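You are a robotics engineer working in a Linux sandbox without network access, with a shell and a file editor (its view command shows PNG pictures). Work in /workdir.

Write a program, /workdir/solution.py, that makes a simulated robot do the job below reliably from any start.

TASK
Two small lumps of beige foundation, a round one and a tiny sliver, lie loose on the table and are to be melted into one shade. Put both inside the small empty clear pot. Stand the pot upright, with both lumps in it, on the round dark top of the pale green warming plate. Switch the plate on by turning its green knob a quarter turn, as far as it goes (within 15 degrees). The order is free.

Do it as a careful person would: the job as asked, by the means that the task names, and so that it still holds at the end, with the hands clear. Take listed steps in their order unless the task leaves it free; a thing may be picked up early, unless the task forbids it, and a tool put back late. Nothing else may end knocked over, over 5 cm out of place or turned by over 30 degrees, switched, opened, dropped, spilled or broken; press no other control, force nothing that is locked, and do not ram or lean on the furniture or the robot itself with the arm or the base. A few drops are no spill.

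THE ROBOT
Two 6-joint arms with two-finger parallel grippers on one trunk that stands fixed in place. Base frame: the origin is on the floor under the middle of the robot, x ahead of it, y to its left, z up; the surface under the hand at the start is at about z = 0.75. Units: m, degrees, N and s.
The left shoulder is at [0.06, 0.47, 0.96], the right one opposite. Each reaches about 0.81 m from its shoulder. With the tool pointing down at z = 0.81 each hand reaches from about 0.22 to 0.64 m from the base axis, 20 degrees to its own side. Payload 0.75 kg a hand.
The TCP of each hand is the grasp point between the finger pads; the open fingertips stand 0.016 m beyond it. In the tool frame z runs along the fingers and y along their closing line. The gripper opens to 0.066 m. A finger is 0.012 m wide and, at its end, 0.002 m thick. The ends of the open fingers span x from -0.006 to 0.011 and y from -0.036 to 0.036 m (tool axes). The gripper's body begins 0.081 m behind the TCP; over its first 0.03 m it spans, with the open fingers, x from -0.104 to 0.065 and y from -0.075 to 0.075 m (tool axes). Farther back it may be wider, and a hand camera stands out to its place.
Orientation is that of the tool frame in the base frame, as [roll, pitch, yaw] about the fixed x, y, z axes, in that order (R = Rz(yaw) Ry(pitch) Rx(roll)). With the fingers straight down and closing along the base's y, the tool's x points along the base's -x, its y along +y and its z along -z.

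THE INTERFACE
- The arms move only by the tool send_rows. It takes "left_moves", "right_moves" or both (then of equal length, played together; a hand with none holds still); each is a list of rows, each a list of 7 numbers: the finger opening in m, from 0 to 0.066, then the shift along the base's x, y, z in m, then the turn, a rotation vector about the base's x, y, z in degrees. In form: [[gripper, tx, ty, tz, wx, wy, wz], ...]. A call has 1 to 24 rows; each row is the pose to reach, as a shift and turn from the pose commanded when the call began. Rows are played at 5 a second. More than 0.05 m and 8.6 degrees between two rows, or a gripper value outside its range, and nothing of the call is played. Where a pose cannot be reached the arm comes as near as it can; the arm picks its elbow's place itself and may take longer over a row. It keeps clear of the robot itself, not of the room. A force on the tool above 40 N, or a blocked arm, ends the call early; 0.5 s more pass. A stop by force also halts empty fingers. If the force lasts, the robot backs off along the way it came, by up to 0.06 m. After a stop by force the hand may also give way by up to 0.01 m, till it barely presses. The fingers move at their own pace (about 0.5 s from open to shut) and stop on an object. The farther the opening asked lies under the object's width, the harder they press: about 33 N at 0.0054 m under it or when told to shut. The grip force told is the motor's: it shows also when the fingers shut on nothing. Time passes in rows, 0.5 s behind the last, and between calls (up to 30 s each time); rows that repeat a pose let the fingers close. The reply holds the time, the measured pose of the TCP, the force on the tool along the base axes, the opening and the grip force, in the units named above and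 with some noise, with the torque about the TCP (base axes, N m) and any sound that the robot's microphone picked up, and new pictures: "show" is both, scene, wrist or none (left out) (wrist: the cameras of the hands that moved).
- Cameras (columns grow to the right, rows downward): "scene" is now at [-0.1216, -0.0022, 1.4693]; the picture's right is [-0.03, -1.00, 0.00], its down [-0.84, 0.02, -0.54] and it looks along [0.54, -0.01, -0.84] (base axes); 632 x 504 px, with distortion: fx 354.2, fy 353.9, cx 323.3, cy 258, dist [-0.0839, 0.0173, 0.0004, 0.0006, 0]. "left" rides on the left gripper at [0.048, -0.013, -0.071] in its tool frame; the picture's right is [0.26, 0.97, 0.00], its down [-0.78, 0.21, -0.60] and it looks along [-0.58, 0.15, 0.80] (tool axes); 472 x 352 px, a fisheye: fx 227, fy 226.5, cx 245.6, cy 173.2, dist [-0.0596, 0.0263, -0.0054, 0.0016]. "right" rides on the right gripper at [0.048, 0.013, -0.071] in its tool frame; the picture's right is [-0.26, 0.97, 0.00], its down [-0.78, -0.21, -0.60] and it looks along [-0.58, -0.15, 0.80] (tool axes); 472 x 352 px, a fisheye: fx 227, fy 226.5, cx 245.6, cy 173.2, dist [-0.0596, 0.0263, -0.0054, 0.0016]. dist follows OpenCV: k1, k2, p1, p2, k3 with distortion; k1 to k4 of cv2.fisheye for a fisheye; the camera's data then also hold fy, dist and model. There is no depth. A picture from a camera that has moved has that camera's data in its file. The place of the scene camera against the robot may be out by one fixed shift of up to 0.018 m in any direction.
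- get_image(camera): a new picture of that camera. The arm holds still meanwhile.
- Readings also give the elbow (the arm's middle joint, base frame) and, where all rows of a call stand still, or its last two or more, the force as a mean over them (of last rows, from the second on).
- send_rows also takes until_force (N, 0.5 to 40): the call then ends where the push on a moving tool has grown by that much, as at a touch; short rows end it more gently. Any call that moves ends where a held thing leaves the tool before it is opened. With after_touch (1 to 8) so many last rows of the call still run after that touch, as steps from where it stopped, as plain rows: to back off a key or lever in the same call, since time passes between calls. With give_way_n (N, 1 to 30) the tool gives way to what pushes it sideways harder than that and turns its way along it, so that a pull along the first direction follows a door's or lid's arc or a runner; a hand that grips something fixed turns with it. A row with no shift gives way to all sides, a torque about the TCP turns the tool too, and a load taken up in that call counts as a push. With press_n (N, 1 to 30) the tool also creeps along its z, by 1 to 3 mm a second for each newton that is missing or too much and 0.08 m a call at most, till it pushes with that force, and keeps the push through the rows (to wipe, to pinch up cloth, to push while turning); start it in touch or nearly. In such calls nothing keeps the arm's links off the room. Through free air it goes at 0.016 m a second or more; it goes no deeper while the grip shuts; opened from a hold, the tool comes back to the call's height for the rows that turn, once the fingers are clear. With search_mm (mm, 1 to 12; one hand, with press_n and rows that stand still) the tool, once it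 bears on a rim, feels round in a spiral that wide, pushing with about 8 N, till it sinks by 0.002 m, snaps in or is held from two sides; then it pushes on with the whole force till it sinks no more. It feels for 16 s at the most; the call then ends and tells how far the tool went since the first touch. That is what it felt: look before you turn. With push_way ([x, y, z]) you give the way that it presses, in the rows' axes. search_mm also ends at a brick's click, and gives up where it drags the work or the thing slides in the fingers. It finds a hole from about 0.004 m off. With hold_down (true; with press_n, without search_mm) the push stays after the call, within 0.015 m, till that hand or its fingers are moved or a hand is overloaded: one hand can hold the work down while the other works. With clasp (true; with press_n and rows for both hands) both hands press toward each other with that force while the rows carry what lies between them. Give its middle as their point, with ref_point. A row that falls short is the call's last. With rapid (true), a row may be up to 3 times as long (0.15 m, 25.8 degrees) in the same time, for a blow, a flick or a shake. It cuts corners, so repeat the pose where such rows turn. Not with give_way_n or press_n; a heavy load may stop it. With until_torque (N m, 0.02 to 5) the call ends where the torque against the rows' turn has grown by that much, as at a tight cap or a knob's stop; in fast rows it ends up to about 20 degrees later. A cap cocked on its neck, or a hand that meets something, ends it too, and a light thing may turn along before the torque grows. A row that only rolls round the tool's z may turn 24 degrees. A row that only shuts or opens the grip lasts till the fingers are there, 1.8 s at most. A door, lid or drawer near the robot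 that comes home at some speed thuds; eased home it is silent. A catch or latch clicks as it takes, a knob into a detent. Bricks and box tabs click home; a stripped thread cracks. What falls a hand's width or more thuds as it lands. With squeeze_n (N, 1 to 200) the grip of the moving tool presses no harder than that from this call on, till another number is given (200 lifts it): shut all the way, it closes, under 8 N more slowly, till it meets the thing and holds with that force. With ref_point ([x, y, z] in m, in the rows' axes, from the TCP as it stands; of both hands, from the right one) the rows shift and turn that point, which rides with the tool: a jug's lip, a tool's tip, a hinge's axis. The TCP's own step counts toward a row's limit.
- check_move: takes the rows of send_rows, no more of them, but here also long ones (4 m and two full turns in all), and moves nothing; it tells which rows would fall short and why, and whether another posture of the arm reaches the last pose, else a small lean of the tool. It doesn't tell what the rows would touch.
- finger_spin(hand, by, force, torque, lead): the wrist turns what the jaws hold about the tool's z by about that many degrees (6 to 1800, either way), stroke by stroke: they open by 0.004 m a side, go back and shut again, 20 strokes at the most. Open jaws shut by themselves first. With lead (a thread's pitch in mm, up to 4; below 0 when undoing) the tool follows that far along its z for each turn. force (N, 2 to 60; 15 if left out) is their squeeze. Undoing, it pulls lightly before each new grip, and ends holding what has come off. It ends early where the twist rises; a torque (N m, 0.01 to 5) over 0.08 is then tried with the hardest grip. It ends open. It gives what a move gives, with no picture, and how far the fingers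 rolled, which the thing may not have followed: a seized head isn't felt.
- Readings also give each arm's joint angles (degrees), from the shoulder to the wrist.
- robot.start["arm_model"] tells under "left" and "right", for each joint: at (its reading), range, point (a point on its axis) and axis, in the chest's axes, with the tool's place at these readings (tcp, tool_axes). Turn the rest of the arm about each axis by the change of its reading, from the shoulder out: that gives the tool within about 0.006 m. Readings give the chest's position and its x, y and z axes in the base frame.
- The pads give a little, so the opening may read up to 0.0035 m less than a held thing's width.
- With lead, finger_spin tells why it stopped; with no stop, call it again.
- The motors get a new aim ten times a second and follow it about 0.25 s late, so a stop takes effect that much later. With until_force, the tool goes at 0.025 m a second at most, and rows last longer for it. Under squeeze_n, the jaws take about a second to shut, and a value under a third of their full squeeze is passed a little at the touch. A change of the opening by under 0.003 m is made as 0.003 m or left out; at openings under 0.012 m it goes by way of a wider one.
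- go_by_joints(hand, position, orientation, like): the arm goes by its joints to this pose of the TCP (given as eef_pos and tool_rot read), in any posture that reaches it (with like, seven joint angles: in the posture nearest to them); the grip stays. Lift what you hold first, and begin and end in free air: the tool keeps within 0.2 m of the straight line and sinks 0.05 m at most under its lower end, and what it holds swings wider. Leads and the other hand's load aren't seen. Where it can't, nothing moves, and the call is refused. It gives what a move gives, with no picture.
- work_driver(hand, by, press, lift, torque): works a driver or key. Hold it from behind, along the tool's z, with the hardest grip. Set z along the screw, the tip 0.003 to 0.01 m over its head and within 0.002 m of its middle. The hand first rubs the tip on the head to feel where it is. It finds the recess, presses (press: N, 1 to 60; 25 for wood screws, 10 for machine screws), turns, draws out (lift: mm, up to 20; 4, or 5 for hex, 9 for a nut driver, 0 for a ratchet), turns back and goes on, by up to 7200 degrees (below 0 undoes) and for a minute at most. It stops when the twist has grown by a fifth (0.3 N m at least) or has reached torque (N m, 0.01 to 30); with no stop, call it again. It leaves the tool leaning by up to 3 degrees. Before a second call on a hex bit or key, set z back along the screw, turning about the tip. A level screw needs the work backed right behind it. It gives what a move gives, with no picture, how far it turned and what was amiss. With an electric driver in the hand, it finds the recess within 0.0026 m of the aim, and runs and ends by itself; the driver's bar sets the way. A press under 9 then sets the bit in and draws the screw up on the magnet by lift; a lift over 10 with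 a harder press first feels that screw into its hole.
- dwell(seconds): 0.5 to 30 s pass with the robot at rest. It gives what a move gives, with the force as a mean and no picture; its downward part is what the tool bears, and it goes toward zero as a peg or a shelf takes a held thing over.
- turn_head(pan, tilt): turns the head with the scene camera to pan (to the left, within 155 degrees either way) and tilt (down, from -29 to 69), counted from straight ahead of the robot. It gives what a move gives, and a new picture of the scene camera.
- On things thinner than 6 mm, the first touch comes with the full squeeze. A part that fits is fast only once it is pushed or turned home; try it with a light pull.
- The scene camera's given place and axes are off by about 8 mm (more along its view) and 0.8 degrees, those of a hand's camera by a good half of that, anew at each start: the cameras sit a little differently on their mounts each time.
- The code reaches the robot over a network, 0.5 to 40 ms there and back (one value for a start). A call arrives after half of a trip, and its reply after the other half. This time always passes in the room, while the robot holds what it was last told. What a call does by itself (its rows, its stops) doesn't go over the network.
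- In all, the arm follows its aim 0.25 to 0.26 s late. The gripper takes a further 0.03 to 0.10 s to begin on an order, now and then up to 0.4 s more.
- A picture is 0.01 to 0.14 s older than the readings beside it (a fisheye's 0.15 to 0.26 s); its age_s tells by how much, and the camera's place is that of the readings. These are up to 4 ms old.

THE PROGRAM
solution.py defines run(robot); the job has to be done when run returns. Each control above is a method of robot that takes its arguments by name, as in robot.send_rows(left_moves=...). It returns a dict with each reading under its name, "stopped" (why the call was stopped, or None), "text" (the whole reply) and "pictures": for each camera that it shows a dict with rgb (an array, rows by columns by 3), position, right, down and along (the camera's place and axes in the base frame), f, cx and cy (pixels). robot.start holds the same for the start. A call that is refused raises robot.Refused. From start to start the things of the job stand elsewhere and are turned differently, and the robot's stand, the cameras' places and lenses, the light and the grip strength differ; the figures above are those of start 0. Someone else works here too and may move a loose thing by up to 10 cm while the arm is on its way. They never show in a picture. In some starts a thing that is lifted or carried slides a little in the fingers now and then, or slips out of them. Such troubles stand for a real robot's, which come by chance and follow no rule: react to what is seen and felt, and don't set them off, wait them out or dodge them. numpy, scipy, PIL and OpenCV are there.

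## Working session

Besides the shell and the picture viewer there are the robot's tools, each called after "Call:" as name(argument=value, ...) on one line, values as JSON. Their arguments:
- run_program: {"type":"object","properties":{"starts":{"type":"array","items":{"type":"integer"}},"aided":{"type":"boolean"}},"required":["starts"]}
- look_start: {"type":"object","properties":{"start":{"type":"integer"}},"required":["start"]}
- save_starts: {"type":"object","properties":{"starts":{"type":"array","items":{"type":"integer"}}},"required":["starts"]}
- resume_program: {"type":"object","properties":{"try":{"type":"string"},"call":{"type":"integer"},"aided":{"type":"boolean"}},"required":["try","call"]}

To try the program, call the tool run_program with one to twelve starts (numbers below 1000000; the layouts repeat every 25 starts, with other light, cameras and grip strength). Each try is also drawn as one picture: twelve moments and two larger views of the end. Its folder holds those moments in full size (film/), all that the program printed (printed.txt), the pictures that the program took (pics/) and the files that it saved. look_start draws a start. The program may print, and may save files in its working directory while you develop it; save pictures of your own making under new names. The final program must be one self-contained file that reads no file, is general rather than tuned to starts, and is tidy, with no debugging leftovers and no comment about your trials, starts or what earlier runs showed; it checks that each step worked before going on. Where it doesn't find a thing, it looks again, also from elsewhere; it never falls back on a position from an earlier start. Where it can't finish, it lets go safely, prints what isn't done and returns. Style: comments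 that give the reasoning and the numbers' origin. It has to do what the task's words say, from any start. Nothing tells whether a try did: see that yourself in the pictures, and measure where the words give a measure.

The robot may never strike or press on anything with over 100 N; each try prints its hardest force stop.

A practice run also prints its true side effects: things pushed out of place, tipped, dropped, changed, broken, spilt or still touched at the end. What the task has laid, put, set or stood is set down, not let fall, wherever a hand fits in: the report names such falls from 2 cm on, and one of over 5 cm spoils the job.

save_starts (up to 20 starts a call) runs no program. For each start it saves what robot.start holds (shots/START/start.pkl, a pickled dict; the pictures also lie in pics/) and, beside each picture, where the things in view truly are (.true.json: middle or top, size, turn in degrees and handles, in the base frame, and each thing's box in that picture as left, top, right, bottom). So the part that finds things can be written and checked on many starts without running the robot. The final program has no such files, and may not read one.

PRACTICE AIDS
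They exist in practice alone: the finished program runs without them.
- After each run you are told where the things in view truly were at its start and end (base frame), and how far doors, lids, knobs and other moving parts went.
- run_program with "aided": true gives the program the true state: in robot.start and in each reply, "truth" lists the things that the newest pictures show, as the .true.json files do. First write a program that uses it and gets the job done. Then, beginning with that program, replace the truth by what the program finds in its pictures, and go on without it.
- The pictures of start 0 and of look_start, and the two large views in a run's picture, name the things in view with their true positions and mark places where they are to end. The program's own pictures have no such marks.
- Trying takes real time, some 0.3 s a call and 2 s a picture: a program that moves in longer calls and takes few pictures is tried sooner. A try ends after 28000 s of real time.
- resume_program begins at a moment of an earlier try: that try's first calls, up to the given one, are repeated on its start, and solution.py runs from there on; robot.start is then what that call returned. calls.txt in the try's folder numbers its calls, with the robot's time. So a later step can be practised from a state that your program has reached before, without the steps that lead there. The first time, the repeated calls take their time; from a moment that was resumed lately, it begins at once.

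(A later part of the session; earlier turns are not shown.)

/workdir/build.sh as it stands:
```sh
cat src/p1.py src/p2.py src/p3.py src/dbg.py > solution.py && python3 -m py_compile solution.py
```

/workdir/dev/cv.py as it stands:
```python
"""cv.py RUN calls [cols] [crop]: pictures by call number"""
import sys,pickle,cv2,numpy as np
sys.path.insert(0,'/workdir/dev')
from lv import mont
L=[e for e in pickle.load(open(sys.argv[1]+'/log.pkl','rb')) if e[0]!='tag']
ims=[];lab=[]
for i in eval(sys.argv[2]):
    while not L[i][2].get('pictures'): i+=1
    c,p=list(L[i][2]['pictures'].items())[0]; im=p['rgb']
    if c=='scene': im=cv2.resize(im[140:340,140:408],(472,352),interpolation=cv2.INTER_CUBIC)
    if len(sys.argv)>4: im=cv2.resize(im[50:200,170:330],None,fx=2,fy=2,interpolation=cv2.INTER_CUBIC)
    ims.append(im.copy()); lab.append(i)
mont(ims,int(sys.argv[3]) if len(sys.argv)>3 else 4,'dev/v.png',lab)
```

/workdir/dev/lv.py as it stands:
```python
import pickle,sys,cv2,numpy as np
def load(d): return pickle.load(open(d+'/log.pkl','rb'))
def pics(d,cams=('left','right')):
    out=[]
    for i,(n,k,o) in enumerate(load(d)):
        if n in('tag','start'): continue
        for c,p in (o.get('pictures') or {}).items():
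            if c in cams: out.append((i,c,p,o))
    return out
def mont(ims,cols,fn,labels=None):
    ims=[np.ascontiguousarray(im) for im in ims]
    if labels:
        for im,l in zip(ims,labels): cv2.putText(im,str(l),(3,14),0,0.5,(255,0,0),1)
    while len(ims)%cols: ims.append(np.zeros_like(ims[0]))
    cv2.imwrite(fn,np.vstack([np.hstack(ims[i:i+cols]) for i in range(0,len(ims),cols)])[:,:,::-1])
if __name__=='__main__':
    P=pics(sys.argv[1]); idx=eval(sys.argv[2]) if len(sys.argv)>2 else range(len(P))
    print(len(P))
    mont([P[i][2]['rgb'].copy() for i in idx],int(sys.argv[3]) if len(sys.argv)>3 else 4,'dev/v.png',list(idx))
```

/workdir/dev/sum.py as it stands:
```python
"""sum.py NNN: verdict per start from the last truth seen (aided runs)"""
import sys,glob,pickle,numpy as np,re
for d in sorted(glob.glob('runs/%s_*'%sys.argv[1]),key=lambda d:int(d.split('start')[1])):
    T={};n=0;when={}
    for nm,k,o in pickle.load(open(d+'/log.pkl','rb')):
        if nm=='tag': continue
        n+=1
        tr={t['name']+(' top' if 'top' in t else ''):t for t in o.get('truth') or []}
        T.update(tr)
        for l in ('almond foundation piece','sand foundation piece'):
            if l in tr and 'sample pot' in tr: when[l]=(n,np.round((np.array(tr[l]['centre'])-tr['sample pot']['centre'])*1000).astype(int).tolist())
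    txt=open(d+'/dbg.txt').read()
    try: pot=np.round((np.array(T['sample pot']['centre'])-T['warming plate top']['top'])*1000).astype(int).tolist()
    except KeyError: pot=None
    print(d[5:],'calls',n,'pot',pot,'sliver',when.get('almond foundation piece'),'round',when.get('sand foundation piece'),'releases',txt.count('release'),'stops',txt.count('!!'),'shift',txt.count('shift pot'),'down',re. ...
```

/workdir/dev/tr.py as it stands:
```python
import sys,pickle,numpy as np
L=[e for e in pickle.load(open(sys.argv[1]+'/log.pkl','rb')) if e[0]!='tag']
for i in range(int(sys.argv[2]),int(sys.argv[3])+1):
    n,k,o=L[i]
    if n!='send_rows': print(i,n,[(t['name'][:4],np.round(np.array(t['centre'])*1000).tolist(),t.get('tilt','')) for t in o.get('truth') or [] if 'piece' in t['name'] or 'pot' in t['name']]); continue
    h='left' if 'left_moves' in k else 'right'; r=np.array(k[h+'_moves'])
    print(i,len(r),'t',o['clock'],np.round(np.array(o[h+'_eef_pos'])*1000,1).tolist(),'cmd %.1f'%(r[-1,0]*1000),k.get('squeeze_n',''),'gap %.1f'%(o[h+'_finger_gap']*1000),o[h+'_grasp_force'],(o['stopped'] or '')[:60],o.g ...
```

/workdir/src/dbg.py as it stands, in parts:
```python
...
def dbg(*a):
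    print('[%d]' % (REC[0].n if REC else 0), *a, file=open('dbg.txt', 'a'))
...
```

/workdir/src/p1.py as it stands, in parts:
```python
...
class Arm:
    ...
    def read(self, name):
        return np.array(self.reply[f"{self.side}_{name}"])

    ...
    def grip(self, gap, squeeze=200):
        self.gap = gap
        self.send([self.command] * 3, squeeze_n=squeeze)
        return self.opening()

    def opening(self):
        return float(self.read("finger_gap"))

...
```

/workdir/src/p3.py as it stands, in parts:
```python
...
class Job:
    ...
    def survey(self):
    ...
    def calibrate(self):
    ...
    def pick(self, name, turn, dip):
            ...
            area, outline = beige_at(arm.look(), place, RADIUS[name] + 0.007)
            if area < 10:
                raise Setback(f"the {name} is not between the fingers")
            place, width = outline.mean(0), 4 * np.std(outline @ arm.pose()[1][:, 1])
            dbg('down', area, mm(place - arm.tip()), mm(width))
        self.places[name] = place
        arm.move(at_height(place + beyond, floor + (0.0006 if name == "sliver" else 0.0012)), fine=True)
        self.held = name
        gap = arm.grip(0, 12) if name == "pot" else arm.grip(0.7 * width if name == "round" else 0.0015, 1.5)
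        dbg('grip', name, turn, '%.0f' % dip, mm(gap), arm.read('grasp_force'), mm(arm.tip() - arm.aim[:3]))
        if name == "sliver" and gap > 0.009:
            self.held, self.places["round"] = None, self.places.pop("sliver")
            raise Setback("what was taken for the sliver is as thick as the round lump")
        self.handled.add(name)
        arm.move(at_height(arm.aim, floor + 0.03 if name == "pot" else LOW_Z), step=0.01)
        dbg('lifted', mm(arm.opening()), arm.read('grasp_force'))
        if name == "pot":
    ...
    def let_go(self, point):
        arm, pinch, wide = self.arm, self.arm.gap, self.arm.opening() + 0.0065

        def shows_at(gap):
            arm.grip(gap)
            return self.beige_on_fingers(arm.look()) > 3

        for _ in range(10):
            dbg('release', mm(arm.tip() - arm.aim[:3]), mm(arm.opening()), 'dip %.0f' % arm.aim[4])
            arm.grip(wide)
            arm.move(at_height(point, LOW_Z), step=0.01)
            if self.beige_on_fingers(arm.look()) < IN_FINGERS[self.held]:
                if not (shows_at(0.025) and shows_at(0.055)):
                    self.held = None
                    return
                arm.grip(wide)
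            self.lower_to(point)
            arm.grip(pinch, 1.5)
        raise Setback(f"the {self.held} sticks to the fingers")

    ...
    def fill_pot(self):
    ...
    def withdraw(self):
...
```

Call:
run_program(starts=[3,21,22,24,25,29,30,32], aided=true)

```text
start 3: the program ran to its end; ended at 447 s after 296 calls; force stops 3, the hardest at 40 N; side effects: none; picture: runs/028_start3/film.png
truly, at the start (base frame, m): almond foundation piece middle [0.319, 0.1, 0.753]; sample pot middle [0.263, 0.076, 0.758], turned -145.0 degrees; sand foundation piece middle [0.339, 0.02, 0.756]; warming plate top [0.819, 0.229, 0.774], turned -179.0 degrees; warming plate knob middle [0.785, 0.292, 0.779], turned to 0.0 degrees (shut 0.0, open 90.0); foundation brush middle [0.485, 0.203, 0.757], turned 88.0 degrees; green cosmetic spatula middle [0.539, -0.067, 0.756], turned 6.0 degrees; small lip brush middle [0.516, 0.19, 0.754], turned 93.0 degrees; metal tamper middle [0.575, 0.12, 0.775], turned -90.0 degrees; palette lid middle [0.69, -0.1, 0.762], turned to -0.0 degrees (shut 0.0, open 175.0); white work board middle [0.62, -0.245, 0.751], turned -88.0 degrees; black makeup palette middle [0.69, -0.1, 0.756], turned -89.0 degrees; sand foundation stick middle [0.663, -0.228, 0.784], turned 90.0 degrees; sand cream pan middle [0.712, -0.073, 0.756], turned -90.0 degrees
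truly, at the end (base frame, m): sample pot middle [0.77, 0.256, 0.783], turned -99.0 degrees; sand foundation piece middle [0.773, 0.258, 0.784]; warming plate top [0.79, 0.246, 0.774], turned -176.0 degrees; warming plate knob middle [0.754, 0.308, 0.779], turned to 90.0 degrees (shut 0.0, open 90.0); foundation brush middle [0.485, 0.203, 0.757], turned 88.0 degrees
truly, parts that move: warming plate knob turns from 0 (shut) to 90 (open) degrees: 0 at the start, 0 to 90 on the way, 90 at the end; palette lid turns from 0 (shut) to 175 (open) degrees: -0 at the start, -0 to -0 on the way, -0 at the end; sand foundation slides from 0 (shut) to 15 (open) mm: -0 at the start, -0 to -0 on the way, -0 at the end; sand stick twist base turns from 0 (shut) to 900 (open) degrees: -0 at the start, -0 to -0 on the way, -0 at the end; top organiser drawer slides from 0 (shut) to 90 (open) mm: 0 at the start, 0 to 0 on the way, 0 at the end; middle organiser drawer slides from 0 (shut) to 90 (open) mm: 0 at the start, 0 to 0 on the way, 0 at the end; bottom organiser drawer slides from 0 (shut) to 90 (open) mm: 0 at the start, 0 to 0 on the way, 0 at the end
Setback: a move ended early: stopped in row 4 (left hand): the force on the tool passed its limit at 40 N (the readings are from after the stop); the commanded pose is now the measured one
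Setback: a move ended early: stopped in row 4 (left hand): the force on the tool passed its limit at 40 N (the readings are from after the stop); the commanded pose is now the measured one
Setback: a move ended early: stopped in row 13 (left hand): the force on the tool passed its limit at 40 N (the readings are from after the stop); the commanded pose is now the measured one

start 21: the program ran to its end; ended at 369 s after 262 calls; force stops 0; side effects: none; picture: runs/028_start21/film.png
truly, at the start (base frame, m): sample pot middle [0.305, 0.211, 0.758], turned 86.0 degrees; sand foundation piece middle [0.289, 0.02, 0.756]; warming plate top [0.769, 0.228, 0.774], turned -169.0 degrees; warming plate knob middle [0.725, 0.285, 0.779], turned to 0.0 degrees (shut 0.0, open 90.0); foundation brush middle [0.435, 0.203, 0.757], turned 88.0 degrees; green cosmetic spatula middle [0.489, -0.067, 0.756], turned 6.0 degrees; metal tamper middle [0.525, 0.12, 0.775], turned -90.0 degrees; small lip brush middle [0.466, 0.19, 0.754], turned 93.0 degrees; brush cup middle [0.75, 0.38, 0.795], turned -90.0 degrees; palette lid middle [0.64, -0.1, 0.762], turned to -0.0 degrees (shut 0.0, open 175.0); black makeup palette middle [0.64, -0.1, 0.756], turned -89.0 degrees; sand cream pan middle [0.662, -0.073, 0.756], turned -90.0 degrees
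truly, at the end (base frame, m): sample pot middle [0.769, 0.232, 0.783], turned 117.0 degrees; sand foundation piece middle [0.767, 0.233, 0.783]; warming plate top [0.771, 0.228, 0.774], turned -172.0 degrees; warming plate knob middle [0.73, 0.287, 0.779], turned to 90.0 degrees (shut 0.0, open 90.0); foundation brush middle [0.435, 0.203, 0.757], turned 88.0 degrees; small lip brush middle [0.466, 0.19, 0.754], turned 93.0 degrees; cocoa foundation stick middle [0.63, -0.456, 0.784], turned 90.0 degrees; chestnut foundation stick middle [0.626, -0.415, 0.784], turned 90.0 degrees; amber foundation stick middle [0.623, -0.379, 0.784], turned 90.0 degrees; toffee foundation stick middle [0.617, -0.344, 0.784], turned 90.0 degrees
truly, parts that move: warming plate knob turns from 0 (shut) to 90 (open) degrees: 0 at the start, 0 to 90 on the way, 90 at the end; palette lid turns from 0 (shut) to 175 (open) degrees: -0 at the start, -0 to -0 on the way, -0 at the end; cocoa foundation slides from 0 (shut) to 15 (open) mm: -0 at the start, -0 to -0 on the way, -0 at the end; chestnut foundation slides from 0 (shut) to 15 (open) mm: -0 at the start, -0 to -0 on the way, -0 at the end; amber foundation slides from 0 (shut) to 15 (open) mm: -0 at the start, -0 to -0 on the way, -0 at the end; toffee foundation slides from 0 (shut) to 15 (open) mm: -0 at the start, -0 to -0 on the way, -0 at the end; honey foundation slides from 0 (shut) to 15 (open) mm: -0 at the start, -0 to -0 on the way, -0 at the end; sand stick twist base turns from 0 (shut) to 900 (open) degrees: -0 at the start, -0 to -0 on the way, -0 at the end

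start 22: the program ran to its end; ended at 755 s after 523 calls; force stops 0; side effects: none; picture: runs/028_start22/film.png
truly, at the start (base frame, m): sample pot middle [0.323, 0.193, 0.758], turned 158.0 degrees; sand foundation piece middle [0.289, -0.03, 0.756]; warming plate top [0.769, 0.179, 0.774], turned -160.0 degrees; warming plate knob middle [0.717, 0.228, 0.779], turned to 0.0 degrees (shut 0.0, open 90.0); foundation brush middle [0.435, 0.153, 0.757], turned 88.0 degrees; small lip brush middle [0.465, 0.141, 0.754], turned 93.0 degrees; green cosmetic spatula middle [0.489, -0.117, 0.756], turned 6.0 degrees; metal tamper middle [0.525, 0.07, 0.775], turned -90.0 degrees; brush cup middle [0.75, 0.33, 0.795], turned -90.0 degrees
truly, at the end (base frame, m): sample pot middle [0.752, 0.188, 0.783], turned -173.0 degrees; sand foundation piece middle [0.752, 0.192, 0.786]; warming plate top [0.752, 0.185, 0.774], turned -160.0 degrees; warming plate knob middle [0.7, 0.234, 0.779], turned to 89.8 degrees (shut 0.0, open 90.0); amber foundation stick middle [0.623, -0.429, 0.784], turned 90.0 degrees; toffee foundation stick middle [0.617, -0.394, 0.784], turned 90.0 degrees; chestnut foundation stick middle [0.627, -0.465, 0.784], turned 90.0 degrees; cocoa foundation stick middle [0.63, -0.506, 0.784], turned 90.0 degrees; honey foundation stick middle [0.62, -0.359, 0.784], turned 90.0 degrees; foundation brush middle [0.435, 0.153, 0.757], turned 88.0 degrees
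truly, parts that move: warming plate knob turns from 0 (shut) to 90 (open) degrees: 0 at the start, 0 to 90 on the way, 89.8 at the end; palette lid turns from 0 (shut) to 175 (open) degrees: -0 at the start, -0 to -0 on the way, -0 at the end; sand foundation slides from 0 (shut) to 15 (open) mm: -0 at the start, -0 to -0 on the way, -0 at the end; sand stick twist base turns from 0 (shut) to 900 (open) degrees: -0 at the start, -0 to -0 on the way, -0 at the end; honey foundation slides from 0 (shut) to 15 (open) mm: -0 at the start, -0 to -0 on the way, -0 at the end; top organiser drawer slides from 0 (shut) to 90 (open) mm: 0 at the start, 0 to 0 on the way, 0 at the end; middle organiser drawer slides from 0 (shut) to 90 (open) mm: 0 at the start, 0 to 0 on the way, 0 at the end; bottom organiser drawer slides from 0 (shut) to 90 (open) mm: 0 at the start, 0 to 0 on the way, 0 at the end
Setback: the sliver is not to be seen in the pot
Setback: the sliver did not come up
Setback: the sliver did not come up
Setback: the sliver is not to be seen in the pot
Setback: what was taken for the sliver is as thick as the round lump
Setback: what was taken for the sliver is as thick as the round lump

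start 24: the program ran to its end; ended at 319 s after 219 calls; force stops 0; side effects: none; picture: runs/028_start24/film.png
truly, at the start (base frame, m): almond foundation piece middle [0.269, 0.15, 0.753]; sample pot middle [0.444, 0.078, 0.758], turned 174.0 degrees; sand foundation piece middle [0.289, 0.07, 0.756]; warming plate top [0.769, 0.279, 0.774], turned -166.0 degrees; warming plate knob middle [0.722, 0.334, 0.779], turned to 0.0 degrees (shut 0.0, open 90.0); foundation brush middle [0.435, 0.253, 0.757], turned 88.0 degrees; small lip brush middle [0.465, 0.241, 0.754], turned 93.0 degrees; metal tamper middle [0.525, 0.17, 0.775], turned -90.0 degrees; green cosmetic spatula middle [0.489, -0.017, 0.756], turned 6.0 degrees; brush cup middle [0.75, 0.43, 0.795], turned -90.0 degrees; warming plate middle [0.765, 0.292, 0.762], turned -166.0 degrees
truly, at the end (base frame, m): sample pot middle [0.756, 0.285, 0.783], turned -156.0 degrees; sand foundation piece middle [0.757, 0.28, 0.783]; warming plate top [0.764, 0.283, 0.774], turned -171.0 degrees; warming plate knob middle [0.722, 0.341, 0.779], turned to 90.0 degrees (shut 0.0, open 90.0); foundation brush middle [0.435, 0.253, 0.757], turned 88.0 degrees; small lip brush middle [0.465, 0.241, 0.754], turned 93.0 degrees; black hand towel middle [0.582, -0.618, 0.757], its own corners [[0.452, -0.454, 0.755], [0.453, -0.761, 0.755], [0.461, -0.757, 0.76], [0.463, -0.452, 0.76]], 53% lying open; cocoa foundation stick middle [0.63, -0.406, 0.784], turned 90.0 degrees
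truly, parts that move: warming plate knob turns from 0 (shut) to 90 (open) degrees: 0 at the start, 0 to 90 on the way, 90 at the end; palette lid turns from 0 (shut) to 175 (open) degrees: -0 at the start, -0 to -0 on the way, -0 at the end; sand foundation slides from 0 (shut) to 15 (open) mm: -0 at the start, -0 to -0 on the way, -0 at the end; sand stick twist base turns from 0 (shut) to 900 (open) degrees: -0 at the start, -0 to -0 on the way, -0 at the end; top organiser drawer slides from 0 (shut) to 90 (open) mm: 0 at the start, 0 to 0 on the way, 0 at the end; middle organiser drawer slides from 0 (shut) to 90 (open) mm: 0 at the start, 0 to 0 on the way, 0 at the end; bottom organiser drawer slides from 0 (shut) to 90 (open) mm: 0 at the start, 0 to 0 on the way, 0 at the end

start 25: the program ran to its end; ended at 296 s after 195 calls; force stops 0; side effects: none; picture: runs/028_start25/film.png
truly, at the start (base frame, m): almond foundation piece middle [0.269, 0.1, 0.753]; sample pot middle [0.365, 0.198, 0.758], turned -40.0 degrees; sand foundation piece middle [0.289, 0.02, 0.756]; warming plate top [0.769, 0.229, 0.774], turned -108.0 degrees; warming plate knob middle [0.698, 0.218, 0.779], turned to 0.0 degrees (shut 0.0, open 90.0); green cosmetic spatula middle [0.489, -0.067, 0.756], turned 6.0 degrees; metal tamper middle [0.525, 0.12, 0.775], turned -90.0 degrees; foundation brush middle [0.435, 0.203, 0.757], turned 88.0 degrees; small lip brush middle [0.465, 0.191, 0.754], turned 93.0 degrees; palette lid middle [0.64, -0.1, 0.762], turned to -0.0 degrees (shut 0.0, open 175.0); black makeup palette middle [0.64, -0.1, 0.756], turned -89.0 degrees; sand cream pan middle [0.662, -0.073, 0.756], turned -90.0 degrees; white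 work board middle [0.57, -0.245, 0.751], turned -88.0 degrees; sand foundation stick middle [0.613, -0.227, 0.784], turned 90.0 degrees
truly, at the end (base frame, m): sample pot middle [0.756, 0.225, 0.783], turned -17.0 degrees; sand foundation piece middle [0.758, 0.224, 0.784]; warming plate top [0.764, 0.226, 0.774], turned -109.0 degrees; warming plate knob middle [0.693, 0.216, 0.779], turned to 90.0 degrees (shut 0.0, open 90.0); foundation brush middle [0.435, 0.203, 0.757], turned 88.0 degrees; cocoa foundation stick middle [0.63, -0.456, 0.784], turned 90.0 degrees; chestnut foundation stick middle [0.627, -0.415, 0.784], turned 90.0 degrees; small lip brush middle [0.465, 0.191, 0.754], turned 93.0 degrees; amber foundation stick middle [0.623, -0.379, 0.784], turned 90.0 degrees
truly, parts that move: warming plate knob turns from 0 (shut) to 90 (open) degrees: 0 at the start, 0 to 90 on the way, 90 at the end; palette lid turns from 0 (shut) to 175 (open) degrees: -0 at the start, -0 to -0 on the way, -0 at the end; cocoa foundation slides from 0 (shut) to 15 (open) mm: -0 at the start, -0 to -0 on the way, -0 at the end; chestnut foundation slides from 0 (shut) to 15 (open) mm: -0 at the start, -0 to -0 on the way, -0 at the end; amber foundation slides from 0 (shut) to 15 (open) mm: -0 at the start, -0 to -0 on the way, -0 at the end; toffee foundation slides from 0 (shut) to 15 (open) mm: -0 at the start, -0 to -0 on the way, -0 at the end; sand foundation slides from 0 (shut) to 15 (open) mm: -0 at the start, -0 to -0 on the way, -0 at the end; top organiser drawer slides from 0 (shut) to 90 (open) mm: 0 at the start, 0 to 0 on the way, 0 at the end

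start 29: the program ran to its end; ended at 290 s after 199 calls; force stops 0; side effects: none; picture: runs/028_start29/film.png
truly, at the start (base frame, m): almond foundation piece middle [0.297, -0.084, 0.753]; sample pot middle [0.432, -0.062, 0.758], turned 28.0 degrees; sand foundation piece middle [0.254, -0.154, 0.756]; warming plate top [0.662, -0.199, 0.774], turned -108.0 degrees; warming plate knob middle [0.591, -0.21, 0.779], turned to 0.0 degrees (shut 0.0, open 90.0); green cosmetic spatula middle [0.334, -0.358, 0.756], turned -39.0 degrees; metal tamper middle [0.491, -0.251, 0.775], turned -135.0 degrees; palette lid middle [0.417, -0.488, 0.762], turned to -0.0 degrees (shut 0.0, open 175.0); small lip brush middle [0.499, -0.159, 0.754], turned 48.0 degrees; foundation brush middle [0.486, -0.129, 0.757], turned 43.0 degrees; black makeup palette middle [0.417, -0.488, 0.756], turned -134.0 degrees; sand cream pan middle [0.452, -0.484, 0.756], turned -135.0 degrees; sand foundation middle [0.308, -0.559, 0.797], slid to -0.0 (shut 0.0, open 0.015); cocoa cream pan middle [0.473, -0.503, 0.756], turned -135.0 degrees; sand foundation stick middle [0.308, -0.559, 0.784], turned 45.0 degrees; amber cream pan middle [0.454, -0.525, 0.756], turned -135.0 degrees
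truly, at the end (base frame, m): sample pot middle [0.662, -0.201, 0.783], turned 5.0 degrees; sand foundation piece middle [0.662, -0.206, 0.785]; warming plate top [0.664, -0.197, 0.774], turned -109.0 degrees; warming plate knob middle [0.593, -0.206, 0.779], turned to 90.0 degrees (shut 0.0, open 90.0); sand foundation middle [0.308, -0.559, 0.797], slid to -0.0 (shut 0.0, open 0.015); almond foundation middle [0.28, -0.591, 0.797], slid to -0.0 (shut 0.0, open 0.015); sand foundation stick middle [0.308, -0.559, 0.784], turned 45.0 degrees; honey foundation middle [0.255, -0.622, 0.797], slid to -0.0 (shut 0.0, open 0.015); almond foundation stick middle [0.28, -0.591, 0.784], turned 45.0 degrees; sand stick cap middle [0.35, -0.6, 0.781], turned 45.0 degrees; white work board middle [0.265, -0.541, 0.751], turned -133.0 degrees; honey foundation stick middle [0.255, -0.622, 0.784], turned 45.0 degrees; toffee foundation middle [0.229, -0.644, 0.797], slid to -0.0 (shut 0.0, open 0.015); almond stick cap middle [0.321, -0.632, 0.781], turned 45.0 degrees; palette lid middle [0.417, -0.488, 0.762], turned to -0.0 degrees (shut 0.0, open 175.0); green cosmetic spatula middle [0.334, -0.358, 0.756], turned -39.0 degrees
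truly, parts that move: warming plate knob turns from 0 (shut) to 90 (open) degrees: 0 at the start, 0 to 90 on the way, 90 at the end; palette lid turns from 0 (shut) to 175 (open) degrees: -0 at the start, -0 to -0 on the way, -0 at the end; sand foundation slides from 0 (shut) to 15 (open) mm: -0 at the start, -0 to -0 on the way, -0 at the end; almond foundation slides from 0 (shut) to 15 (open) mm: -0 at the start, -0 to -0 on the way, -0 at the end; honey foundation slides from 0 (shut) to 15 (open) mm: -0 at the start, -0 to -0 on the way, -0 at the end; toffee foundation slides from 0 (shut) to 15 (open) mm: -0 at the start, -0 to -0 on the way, -0 at the end; sand stick twist base turns from 0 (shut) to 900 (open) degrees: -0 at the start, -0 to -0 on the way, -0 at the end; top organiser drawer slides from 0 (shut) to 90 (open) mm: 0 at the start, 0 to 0 on the way, 0 at the end

start 30: the program ran to its end; ended at 382 s after 261 calls; force stops 0; side effects: none; picture: runs/028_start30/film.png
truly, at the start (base frame, m): sample pot middle [0.286, -0.013, 0.758], turned -78.0 degrees; sand foundation piece middle [0.289, 0.02, 0.756]; warming plate top [0.768, 0.229, 0.774], turned -87.0 degrees; warming plate knob middle [0.706, 0.194, 0.779], turned to 0.0 degrees (shut 0.0, open 90.0); foundation brush middle [0.435, 0.203, 0.757], turned 88.0 degrees; small lip brush middle [0.465, 0.191, 0.754], turned 93.0 degrees; metal tamper middle [0.525, 0.12, 0.775], turned -90.0 degrees; brush cup middle [0.75, 0.38, 0.795], turned -90.0 degrees; green cosmetic spatula middle [0.489, -0.067, 0.756], turned 6.0 degrees; warming plate middle [0.755, 0.228, 0.762], turned -87.0 degrees; warming plate cord middle [0.84, 0.286, 0.757]
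truly, at the end (base frame, m): sample pot middle [0.754, 0.23, 0.783], turned -33.0 degrees; sand foundation piece middle [0.751, 0.231, 0.784]; warming plate top [0.759, 0.228, 0.774], turned -90.0 degrees; warming plate knob middle [0.695, 0.195, 0.779], turned to 89.9 degrees (shut 0.0, open 90.0); foundation brush middle [0.435, 0.203, 0.757], turned 88.0 degrees; cocoa foundation stick middle [0.63, -0.456, 0.784], turned 90.0 degrees; chestnut foundation stick middle [0.627, -0.415, 0.784], turned 90.0 degrees; amber foundation stick middle [0.623, -0.379, 0.784], turned 90.0 degrees; small lip brush middle [0.465, 0.191, 0.754], turned 93.0 degrees
truly, parts that move: warming plate knob turns from 0 (shut) to 90 (open) degrees: 0 at the start, 0 to 89.9 on the way, 89.9 at the end; palette lid turns from 0 (shut) to 175 (open) degrees: -0 at the start, -0 to -0 on the way, -0 at the end; sand stick twist base turns from 0 (shut) to 900 (open) degrees: -0 at the start, -0 to -0 on the way, -0 at the end; top organiser drawer slides from 0 (shut) to 90 (open) mm: 0 at the start, 0 to 0 on the way, 0 at the end; middle organiser drawer slides from 0 (shut) to 90 (open) mm: 0 at the start, 0 to 0 on the way, 0 at the end; bottom organiser drawer slides from 0 (shut) to 90 (open) mm: 0 at the start, 0 to 0 on the way, 0 at the end; sand foundation slides from 0 (shut) to 15 (open) mm: -0 at the start, -0 to -0 on the way, -0 at the end

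start 32: the program ran to its end; ended at 324 s after 219 calls; force stops 0; side effects: none; picture: runs/028_start32/film.png
truly, at the start (base frame, m): almond foundation piece middle [0.319, 0.1, 0.753]; sample pot middle [0.417, 0.127, 0.758], turned -101.0 degrees; sand foundation piece middle [0.339, 0.02, 0.756]; warming plate top [0.819, 0.229, 0.774], turned -170.0 degrees; warming plate knob middle [0.776, 0.286, 0.779], turned to 0.0 degrees (shut 0.0, open 90.0); foundation brush middle [0.485, 0.203, 0.757], turned 88.0 degrees; small lip brush middle [0.515, 0.191, 0.754], turned 93.0 degrees; green cosmetic spatula middle [0.539, -0.067, 0.756], turned 6.0 degrees; metal tamper middle [0.575, 0.12, 0.775], turned -90.0 degrees
truly, at the end (base frame, m): sample pot middle [0.766, 0.251, 0.783], turned -73.0 degrees; sand foundation piece middle [0.765, 0.247, 0.783]; warming plate top [0.781, 0.242, 0.774], turned -165.0 degrees; warming plate knob middle [0.734, 0.296, 0.779], turned to 90.0 degrees (shut 0.0, open 90.0); foundation brush middle [0.485, 0.203, 0.757], turned 88.0 degrees
truly, parts that move: warming plate knob turns from 0 (shut) to 90 (open) degrees: 0 at the start, 0 to 90 on the way, 90 at the end; palette lid turns from 0 (shut) to 175 (open) degrees: -0 at the start, -0 to -0 on the way, -0 at the end; sand stick twist base turns from 0 (shut) to 900 (open) degrees: -0 at the start, -0 to -0 on the way, -0 at the end; sand foundation slides from 0 (shut) to 15 (open) mm: -0 at the start, -0 to -0 on the way, -0 at the end; top organiser drawer slides from 0 (shut) to 90 (open) mm: 0 at the start, 0 to 0 on the way, 0 at the end; middle organiser drawer slides from 0 (shut) to 90 (open) mm: 0 at the start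, 0 to 0 on the way, 0 at the end; bottom organiser drawer slides from 0 (shut) to 90 (open) mm: 0 at the start, 0 to 0 on the way, 0 at the end
```

```bash
cd /workdir && python3 dev/sum.py 028 | cut -c1-150; echo; for s in 3 21 22 24 25 29 30 32; do grep -A1 "last look" runs/028_start$s/dbg.txt | grep -v "last look\|--" | cut -d' ' -f2,3 | tr '\n' ' '; echo; done; grep -v -E "knob|turned|touch|lifted|last look|pot \[" runs/028_start22/dbg.txt | sed 's/stopped in row//; s/the commanded pose is now the measured one//' | cut -c1-120 | tail -n +8 | head -84
```

```text
028_start3 calls 297 pot [-20, 10, 9] sliver (250, [-8, -3, -2]) round (297, [3, 2, 1]) releases 2 stops 4 shift 1 down ['0.8', '2.9'] [('[91]', 'a mo
028_start21 calls 263 pot [-2, 4, 9] sliver (224, [-7, -5, -2]) round (263, [-2, 1, 0]) releases 5 stops 0 shift 1 down ['0.7', '5.3'] []
028_start22 calls 524 pot [0, 3, 9] sliver (484, [0, -7, -1]) round (524, [0, 4, 3]) releases 4 stops 4 shift 1 down ['0.8', '4.8'] [('[138]', 'the sl
028_start24 calls 220 pot [-8, 2, 9] sliver (174, [-2, 10, -1]) round (220, [1, -5, 0]) releases 3 stops 0 shift 0 down ['0.6'] []
028_start25 calls 196 pot [-8, -1, 9] sliver (196, [-6, -2, -5]) round (196, [2, -1, 1]) releases 2 stops 0 shift 0 down ['1.2'] []
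028_start29 calls 200 pot [-2, -4, 9] sliver (200, [4, 7, -3]) round (200, [0, -5, 2]) releases 2 stops 1 shift 0 down ['1.5'] []
028_start30 calls 262 pot [-5, 2, 9] sliver (223, [2, -4, -5]) round (262, [-3, 1, 1]) releases 3 stops 1 shift 1 down ['0.5', '6.2'] []
028_start32 calls 220 pot [-15, 9, 9] sliver (181, [5, 5, -1]) round (220, [-1, -4, 0]) releases 2 stops 0 shift 0 down ['-0.7'] []

pot ['0.43'] pot ['0.43'] 
pot ['0.40'] pot ['0.34'] 
pot ['0.45'] pot ['0.40'] pot ['0.38'] pot ['0.38'] 
pot ['0.39'] pot ['0.38'] 
pot ['0.39'] pot ['0.30'] 
pot ['0.43'] pot ['0.35'] 
pot ['0.37'] pot ['0.28'] 
pot ['0.40'] pot ['0.33'] 
[27] survey 0 [('sliver', [273.0, 56.0]), ('round', [292.0, -25.0]), ('pot', [326.0, 200.0])] [[776.0, 186.0], [722.0, 2
[92] in pot 0.0 0.0 true [ -54. -143.   -5.] [ -34. -223.   -2.]
[94] sliver [272.5  53.3 753. ] [3.2 9.1] 1.00 -178
[99] sliver [272.1  54.4 753. ] [3.4 9.8] 1.00 -179
[110] down 33.0 [ 3.4 -3.   2.2] 4.1
[113] grip sliver 60 90 2.2 0.1 [-0.4 -0.7  0. ]
[115] in fingers sliver 9.0 gap 2.2 true z 800.0
[123] release [-0.  -0.1  0.4] 1.8 dip 90
[126] in fingers sliver 0.0 gap 7.5 true z 752.0
[128] in fingers sliver 36.25 gap 24.4 true z 752.0
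[130] in fingers sliver 0.0 gap 54.6 true z 752.0
[138] in pot 0.0 0.0 true [ 14. -35.  -6.] [ -34. -223.   -2.]
[138] SETBACK the sliver is not to be seen in the pot
[142] survey 0 [('round', [292.0, -25.0]), ('sliver', [338.0, 164.0]), ('pot', [326.0, 200.0])] [[758.0, 192.0], [704.0,
[149] in pot 0.0 0.0 true [ 14. -35.  -6.] [ -34. -223.   -2.]
[152] sliver [339.3 165.1 756. ] [11.7 19.3] 1.00 130
[154] sliver [337.5 163.  756. ] [11.9 20.8] 1.00 131
[180] grip pot 0 90 29.7 10.0 [ 1.1  0.2 -0.1]
[195] set down 0.8 [-2.4  4.4  0.9] 29.7 [-53.95  49.13  80.75  -1.9   50.8   -0.6 ]
[199] sliver [337.2 162.7 756. ] [11.8 20.9] 1.00 131
[204] sliver [336.7 164.9 756. ] [11.9 19.8] 1.00 128
[215] down 168.0 [ 0.8 -2.4  5.9] 12.9
[217] grip sliver 0 90 2.9 1.6 [ 0.3 -1.1 -0.1]
[218] !!  4 (left hand): the held thing left the tool;  0.7 0.1 [ 5.5 -6.  -0.3]
[221] in fingers sliver 0.0 gap 0.7 true z 752.0
[221] SETBACK the sliver did not come up
[225] survey 0 [('round', [292.0, -25.0]), ('sliver', [331.0, 162.0]), ('pot', [328.0, 106.0])] [[758.0, 192.0], [704.0,
[232] in pot 0.0 0.0 true [ -2. 119.  -6.] [-43. -68.  -2.]
[235] sliver [331.  159.7 756. ] [ 6.4 27.6] 1.00 93
[240] sliver [331.9 162.6 756. ] [ 6.5 27.2] 1.00 93
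[252] down 139.0 [ 1.2 -1.4  5.9] 7.8
[254] grip sliver -40 90 2.0 3.3 [0.3 1.2 0.3]
[255] !!  4 (left hand): the held thing left the tool;  1.1 0.1 [ 5.1 -4.2 -0.8]
[258] in fingers sliver 0.0 gap 1.1 true z 751.0
[258] SETBACK the sliver did not come up
[262] survey 0 [('sliver', [333.0, 162.0]), ('round', [292.0, -25.0]), ('pot', [334.0, 44.0])] [[758.0, 192.0], [704.0, 
[269] in pot 0.0 0.0 true [  1. 119.  -7.] [-43. -68.  -2.]
[272] sliver [332.6 160.7 756. ] [ 6.4 27.2] 1.00 48
[277] sliver [335.4 162.7 756. ] [ 6.6 27. ] 1.00 47
[291] down 134.0 [ 1.9 -0.8  5.9] 7.8
[294] grip sliver -80 90 1.8 5.3 [ 0.1 -0.5  0.2]
[295] !!  3 (left hand): the held thing left the tool;  1.5 5.0 [ 3.5 -3.   0.8]
[298] in fingers sliver 25.75 gap 1.5 true z 795.0
[303] release [ 0.5 -0.3 -0.3] 0.0 dip 90
[306] in fingers sliver 0.0 gap 6.4 true z 752.0
[308] in fingers sliver 0.0 gap 25.3 true z 752.0
[316] in pot 0.0 0.0 true [ 62. -19.  -6.] [-43. -68.  -2.]
[316] SETBACK the sliver is not to be seen in the pot
[320] survey 0 [('sliver', [396.0, 21.0]), ('round', [292.0, -25.0]), ('pot', [334.0, 44.0])] [[758.0, 192.0], [704.0, 2
[327] in pot 0.0 0.0 true [ 62. -19.  -6.] [-43. -68.  -2.]
[330] sliver [396.3  26.1 753. ] [ 4.1 20.6] 0.89 83
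[332] sliver [395.6  22.2 753. ] [ 5.3 24.8] 1.00 84
[337] sliver [396.7  25.  753. ] [ 5.8 23.7] 1.00 84
[348] down 106.25 [-0.1 -2.7  2.6] 7.0
[350] grip sliver -40 86 13.4 2.0 [-2.1  0.5 -0.5]
[350] SETBACK what was taken for the sliver is as thick as the round lump
[354] survey 0 [('round', [396.0, 21.0]), ('sliver', [292.0, -25.0]), ('pot', [334.0, 44.0])] [[758.0, 192.0], [704.0, 2
[361] in pot 0.0 0.0 true [ 62. -19.  -6.] [-43. -68.  -2.]
[364] sliver [292.2 -26.5 756. ] [14.9 16.2] 1.00 137
[369] sliver [292.9 -25.2 756. ] [15.1 17.2] 1.00 151
[383] down 221.25 [ 0.2 -2.2  5.9] 15.7
[385] grip sliver 20 90 13.2 2.0 [ 0.4 -0.3 -0.7]
[385] SETBACK what was taken for the sliver is as thick as the round lump
[389] survey 0 [('sliver', [396.0, 21.0]), ('round', [293.0, -25.0]), ('pot', [334.0, 44.0])] [[758.0, 192.0], [704.0, 2
[396] in pot 0.0 0.0 true [ 62. -19.  -6.] [-43. -68.  -2.]
[399] sliver [396.2  21.9 753. ] [ 5.3 25.2] 1.00 84
[404] sliver [396.3  25.  753. ] [ 5.8 23.7] 1.00 84
[415] down 107.0 [ 0.9 -1.9  1.9] 6.9
[417] grip sliver -40 86 0.0 26.1 [0.2 0.  0.3]
[418] !!  1 (left hand): the held thing left the tool;  2.0 0.1 [-1.  -0.9  1.9]
[421] in fingers sliver 6.25 gap 2.0 true z 789.0
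[430] release [ 0.2 -0.9 -0.3] 2.0 dip 90
[433] in fingers sliver 0.0 gap 7.9 true z 757.0
[435] in fingers sliver 0.0 gap 25.1 true z 757.0
[438] in pot 60.75 [ 1.6 -6.7  7. ] true [ 1. -7. -1.] [-42. -68.  -2.]
[440] round [291.7 -25.7 756. ] [13.7 17.3] 1.00 84
[445] round [293.7 -25.4 756. ] [14.3 18.4] 1.00 84
[457] down 230.0 [ 1.4 -0.4  5.9] 15.6
[459] grip round 0 90 11.9 2.7 [ 0.1 -0.5 -0.6]
[461] in fingers round 126.25 gap 11.9 true z 802.0
[463] in fingers round 131.0 gap 11.9 true z 802.0
[471] release [0.1 0.2 0.6] 11.9 dip 90
[474] in fingers round 0.25 gap 18.7 true z 761.0
[476] in fingers round 0.0 gap 24.9 true z 761.0
```

```bash
cd /workdir && sed -i "s/t.get('tilt','')/np.round(np.array(t['size'])*1000).astype(int).tolist() if 'almo' in t['name'] else ''/" dev/tr.py && python3 dev/tr.py runs/028_start22 110 126 | cut -c1-140; echo;  python3 dev/tr.py runs/028_start22 294 306 | cut -c1-140; python3 dev/cv.py runs/028_start22 "[110,115,117,123,126,204,215,221,252,298,303,348]" 4 1
```

```text
294 3 t 422.4 [331.0, 154.5, 768.2] cmd 1.5 1.5 gap 1.8 5.3  
295 10 t 424.0 [330.6, 155.5, 788.5] cmd 1.5  gap 1.5 5.0 stopped in row 3 (left hand): the held thing left the tool;  Traceback (most recent call last):
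  File "/workdir/dev/tr.py", line 5, in <module>
    if n!='send_rows': print(i,n,[(t['name'][:4],np.round(np.array(t['centre'])*1000).tolist(),np.round(np.array(t['size'])*1000).astype(int).tolist() if 'almo' in t['name'] else '') for t in o.get('truth') or [] if 'piece' in t['name'] or 'pot' in t['name']]); continue
                                                                                                                 ~^^^^^^^^
KeyError: 'size'
Traceback (most recent call last):
  File "/workdir/dev/tr.py", line 5, in <module>
    if n!='send_rows': print(i,n,[(t['name'][:4],np.round(np.array(t['centre'])*1000).tolist(),np.round(np.array(t['size'])*1000).astype(int).tolist() if 'almo' in t['name'] else '') for t in o.get('truth') or [] if 'piece' in t['name'] or 'pot' in t['name']]); continue
                                                                                                                 ~^^^^^^^^
KeyError: 'size'
```

View /workdir/dev/v.png

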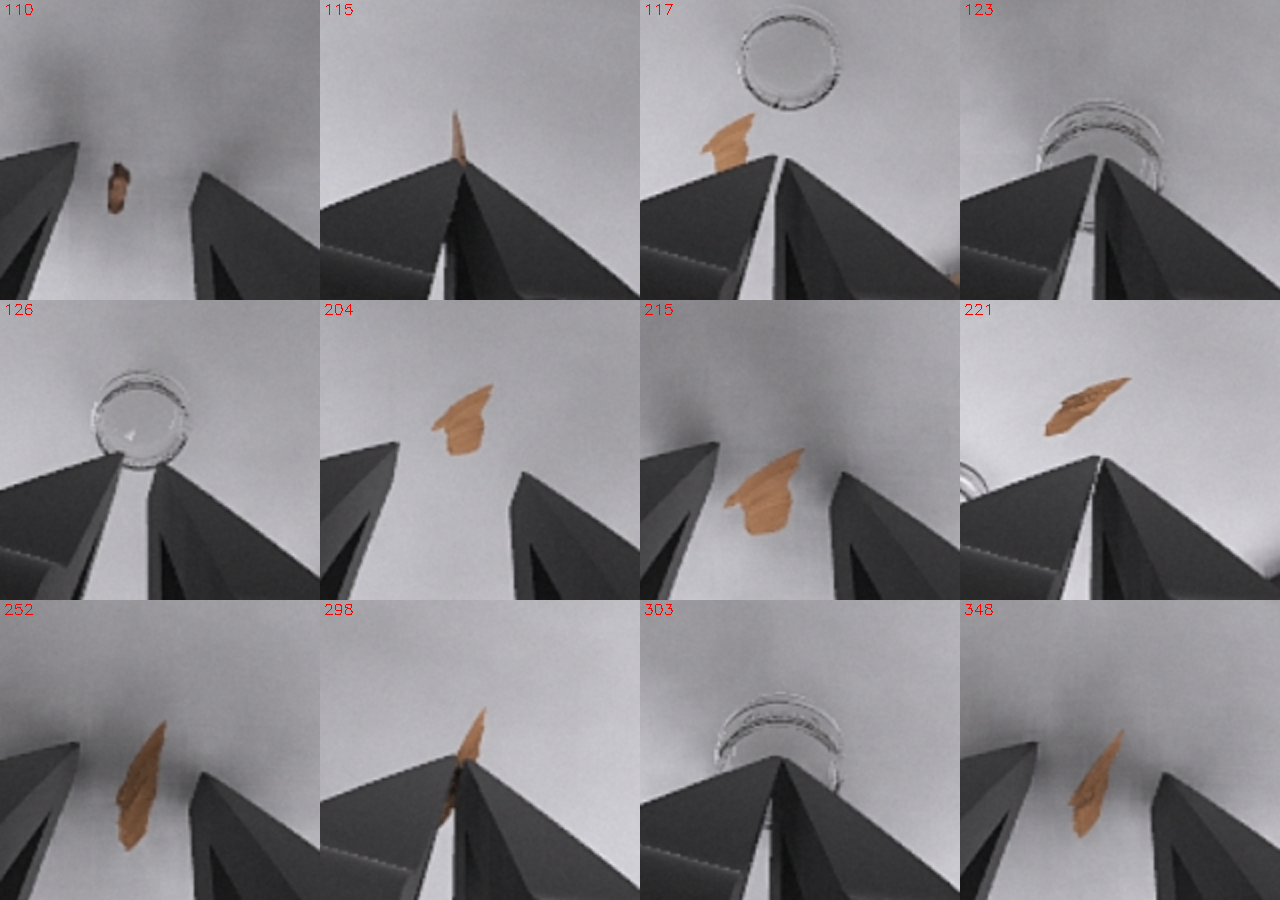

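```bash
cd /workdir && sed -i "s/np.round(np.array(t\['size'\])\*1000).astype(int).tolist() if 'almo' in t\['name'\] else ''/''/" dev/tr.py; cat src/exp.py; for d in runs/01[5-9]* runs/020*; do echo == $d; (cat $d/printed.txt; [ -f $d/dbg.txt ] && tail -n +9 $d/dbg.txt | grep -v "touch\|sliver \[") | cut -c1-140 | head -9; done
```

```text
def run(robot):
    job = Job(robot)
    job.survey(); job.calibrate(); arm = job.arm
    def tr(t):
        robot.T.pop('almond foundation piece', None); v = arm.look()
        p = robot.true('almond foundation p')
        dbg('TR', t, mm(arm.opening()), 'slv-tip', mm(p - arm.tip()), 'z %.0f' % (p[2] * 1000), 'beige', beige_at(v, arm.tip() + 0.003 * UP, 0.009)[0])
        return p
    home = job.places["sliver"]
    for k in range(7):
        try:
            arm.grip(0.05)
            job.locate("sliver")
            job.pick("sliver", *job.best_turn("sliver"))
            arm.move(at_height(home, TABLE + 0.011), step=0.02); tr('held')
            for i in range(4):
                arm.grip(0.008); tr('open')
                arm.move(at_height(home, TABLE + 0.04), step=0.02)
                if not tr('up')[2] > 0.76: break
                arm.grip(0.0015, 1.5); arm.move(at_height(home, TABLE + 0.011), step=0.02); tr('again')
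        except Setback as e:
            dbg('TR SETBACK', e); job.withdraw()
== runs/015_start0
[([0.269, 0.1, 0.753], [[0.274, 0.101, 0.751], [0.265, 0.101, 0.753], [0.265, 0.101, 0.753], [0.274, 0.101, 0.751]], 0.756)]
turn 0.0282 0.1 [0.2715 0.0962 0.7654] 
[([0.269, 0.1, 0.753], [[0.274, 0.101, 0.751], [0.265, 0.101, 0.753], [0.265, 0.101, 0.753], [0.274, 0.101, 0.751]], 0.756)]
shut 0.0042 0.4 [0.2711 0.0961 0.7653] 
[([0.27, 0.099, 0.753], [[0.272, 0.101, 0.755], [0.269, 0.101, 0.752], [0.269, 0.097, 0.753], [0.271, 0.097, 0.752]], 0.757)]
lift 0.0042 0.9 [0.2693 0.0988 0.7772] 
move 0.0042 0.2 [0.2703 0.156  0.7807] 
move 0.0042 0.3 [0.2722 0.0972 0.7903] 
[([0.271, 0.101, 0.778], [[0.273, 0.102, 0.78], [0.269, 0.103, 0.777], [0.27, 0.098, 0.778], [0.272, 0.098, 0.777]], 0.782)]
== runs/016_start0
[([0.269, 0.1, 0.753], [[0.274, 0.101, 0.751], [0.265, 0.101, 0.753], [0.265, 0.101, 0.753], [0.274, 0.101, 0.751]], 0.756)]
turn 0.0282 0.1 [0.2715 0.0962 0.7654] 
[([0.269, 0.1, 0.753], [[0.274, 0.101, 0.751], [0.265, 0.101, 0.753], [0.265, 0.101, 0.753], [0.274, 0.101, 0.751]], 0.756)]
shut 0.0061 0.1 [0.271  0.0961 0.7653] 
[([0.271, 0.099, 0.754], [[0.273, 0.101, 0.755], [0.269, 0.101, 0.753], [0.269, 0.098, 0.753], [0.272, 0.097, 0.753]], 0.757)]
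lift 0.0061 0.2 [0.2689 0.0995 0.7766] 
move 0.0061 0.0 [0.2702 0.1557 0.7809] 
move 0.0061 0.0 [0.2716 0.0973 0.7902] 
[([0.271, 0.1, 0.778], [[0.273, 0.102, 0.776], [0.269, 0.101, 0.777], [0.27, 0.098, 0.78], [0.272, 0.097, 0.778]], 0.781)]
== runs/017_start0
shut 0.0062 0.0054 0.0 [0.2746 0.1011 0.7658] 
[([0.269, 0.101, 0.753], [0.009, 0.004, 0.002], 0.756)]
open 0.0144 0.1 [0.2747 0.1009 0.7659] 
[([0.269, 0.101, 0.753], [0.005, 0.01, 0.004], 0.756)]
shut 0.0055 0.005 0.2 [0.2747 0.101  0.7659] 
[([0.27, 0.101, 0.753], [0.006, 0.006, 0.004], 0.756)]
open 0.0141 0.0 [0.2748 0.1009 0.766 ] 
[([0.27, 0.101, 0.752], [0.007, 0.007, 0.003], 0.755)]
shut 0.0048 0.0038 0.7 [0.2747 0.1009 0.7659] 
== runs/018_start0
wait 0.0131 [0.271 0.097 0.79 ]  [([0.274, 0.099, 0.778], 0.781)]
flutter 0.0171 [0.271 0.097 0.79 ]  [([0.276, 0.099, 0.778], 0.781)]
wide flutter 0.0131 [0.271 0.097 0.79 ]  [([0.274, 0.099, 0.778], 0.781)]
shake 0.0131 [0.271 0.096 0.79 ]  [([0.275, 0.099, 0.778], 0.782)]
shake 0.0131 [0.274 0.093 0.795]  [([0.276, 0.095, 0.783], 0.786)]
shake 0.0131 [0.272 0.092 0.797]  [([0.276, 0.094, 0.784], 0.788)]
== runs/019_start0
[31] round [287.6  14.1 756. ] [14.7 16. ] 1.00 178
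[36] round [287.9  15.4 756. ] [15.4 16.9] 1.00 178
[49] down 222.5 [-0.7  0.2  5.9] 16.2
[52] 14.4 1.6
[53] grip round 0 90 14.4 1.0 [ 0.5 -0.2 -0.3]
[54] lifted 14.4 0.8
[57] over [269.3  94.3 770.5] 14.4 slv [269. 100. 753.] rnd [270.  97. 776.] [[0.274, 0.101, 0.751], [0.265, 0.101, 0.753], [0.265, 0.101, 0
[59] down [268.6  95.4 755.7] 14.4 slv [nan nan nan] rnd [269.  98. 761.] None
[61] up [268.8  94.7 775.5] 14.4 slv [269. 101. 753.] rnd [270.  97. 781.] [[0.274, 0.102, 0.755], [0.266, 0.103, 0.754], [0.266, 0.1, 0.752
== runs/020_start0
Traceback (most recent call last):
  File "solution.py", line 1066, in run
    try: _run(rb)
         ~~~~^^^^
  File "solution.py", line 1030, in run
```

```bash
cd /workdir && python3 - <<'E'
def rep(a,b):
    global p
    assert p.count(a)==1,(p.count(a),a)
    p=p.replace(a,b)
p=open('src/p3.py').read()
rep('''arm.grip(0, 12) if name == "pot" else arm.grip(0.7 * width if name == "round" else 0.0015, 1.5)''',
'''arm.grip(0, 12) if name == "pot" else arm.grip(0.7 * width, 1.5) if name == "round" else arm.grip(max(0.6 * width, 0.0027))''')
rep('''        arm, pinch, wide = self.arm, self.arm.gap, self.arm.opening() + 0.0065
''','''        arm, wide = self.arm, self.arm.opening() + 0.006
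        pinch = 0.0015 if self.held == "sliver" else arm.gap
''')
open('src/p3.py','w').write(p)
E
cat > src/exp.py <<'E'


def run(robot):
    global LUMPS
    job = Job(robot)
    job.survey(); job.calibrate()
    LUMPS = ("sliver",)
    for k in range(3):
        try:
            job.fill_pot(); break
        except Setback as e:
            dbg('SETBACK', e); job.withdraw(); job.survey()
E
cat src/p1.py src/p2.py src/p3.py src/exp.py src/dbg.py > solution.py
cat > dev/slv.sh <<'E'
for d in $(ls -d runs/$1_* | sort -V); do echo -n "${d#runs/}: "; grep -E "down [0-9].*\]|grip sliver|in fingers sliver|in pot|!!|SETBACK|release" $d/dbg.txt | grep -v "set down" | awk '/down/{printf "w%s ",$NF} /grip sliver/{printf "G%s/%sN ",$6,$7} /in fingers/{if($7<20)printf "f%s@%s,z%d ",$5,$7,$10-750} /in pot/{printf "POT%s ",$4} /!!/{printf "!! "} /SETBACK/{printf "SETBACK "} /release/{printf "R%s ",$(NF-2)}'; echo; done
E
```

```text
(no output)
```

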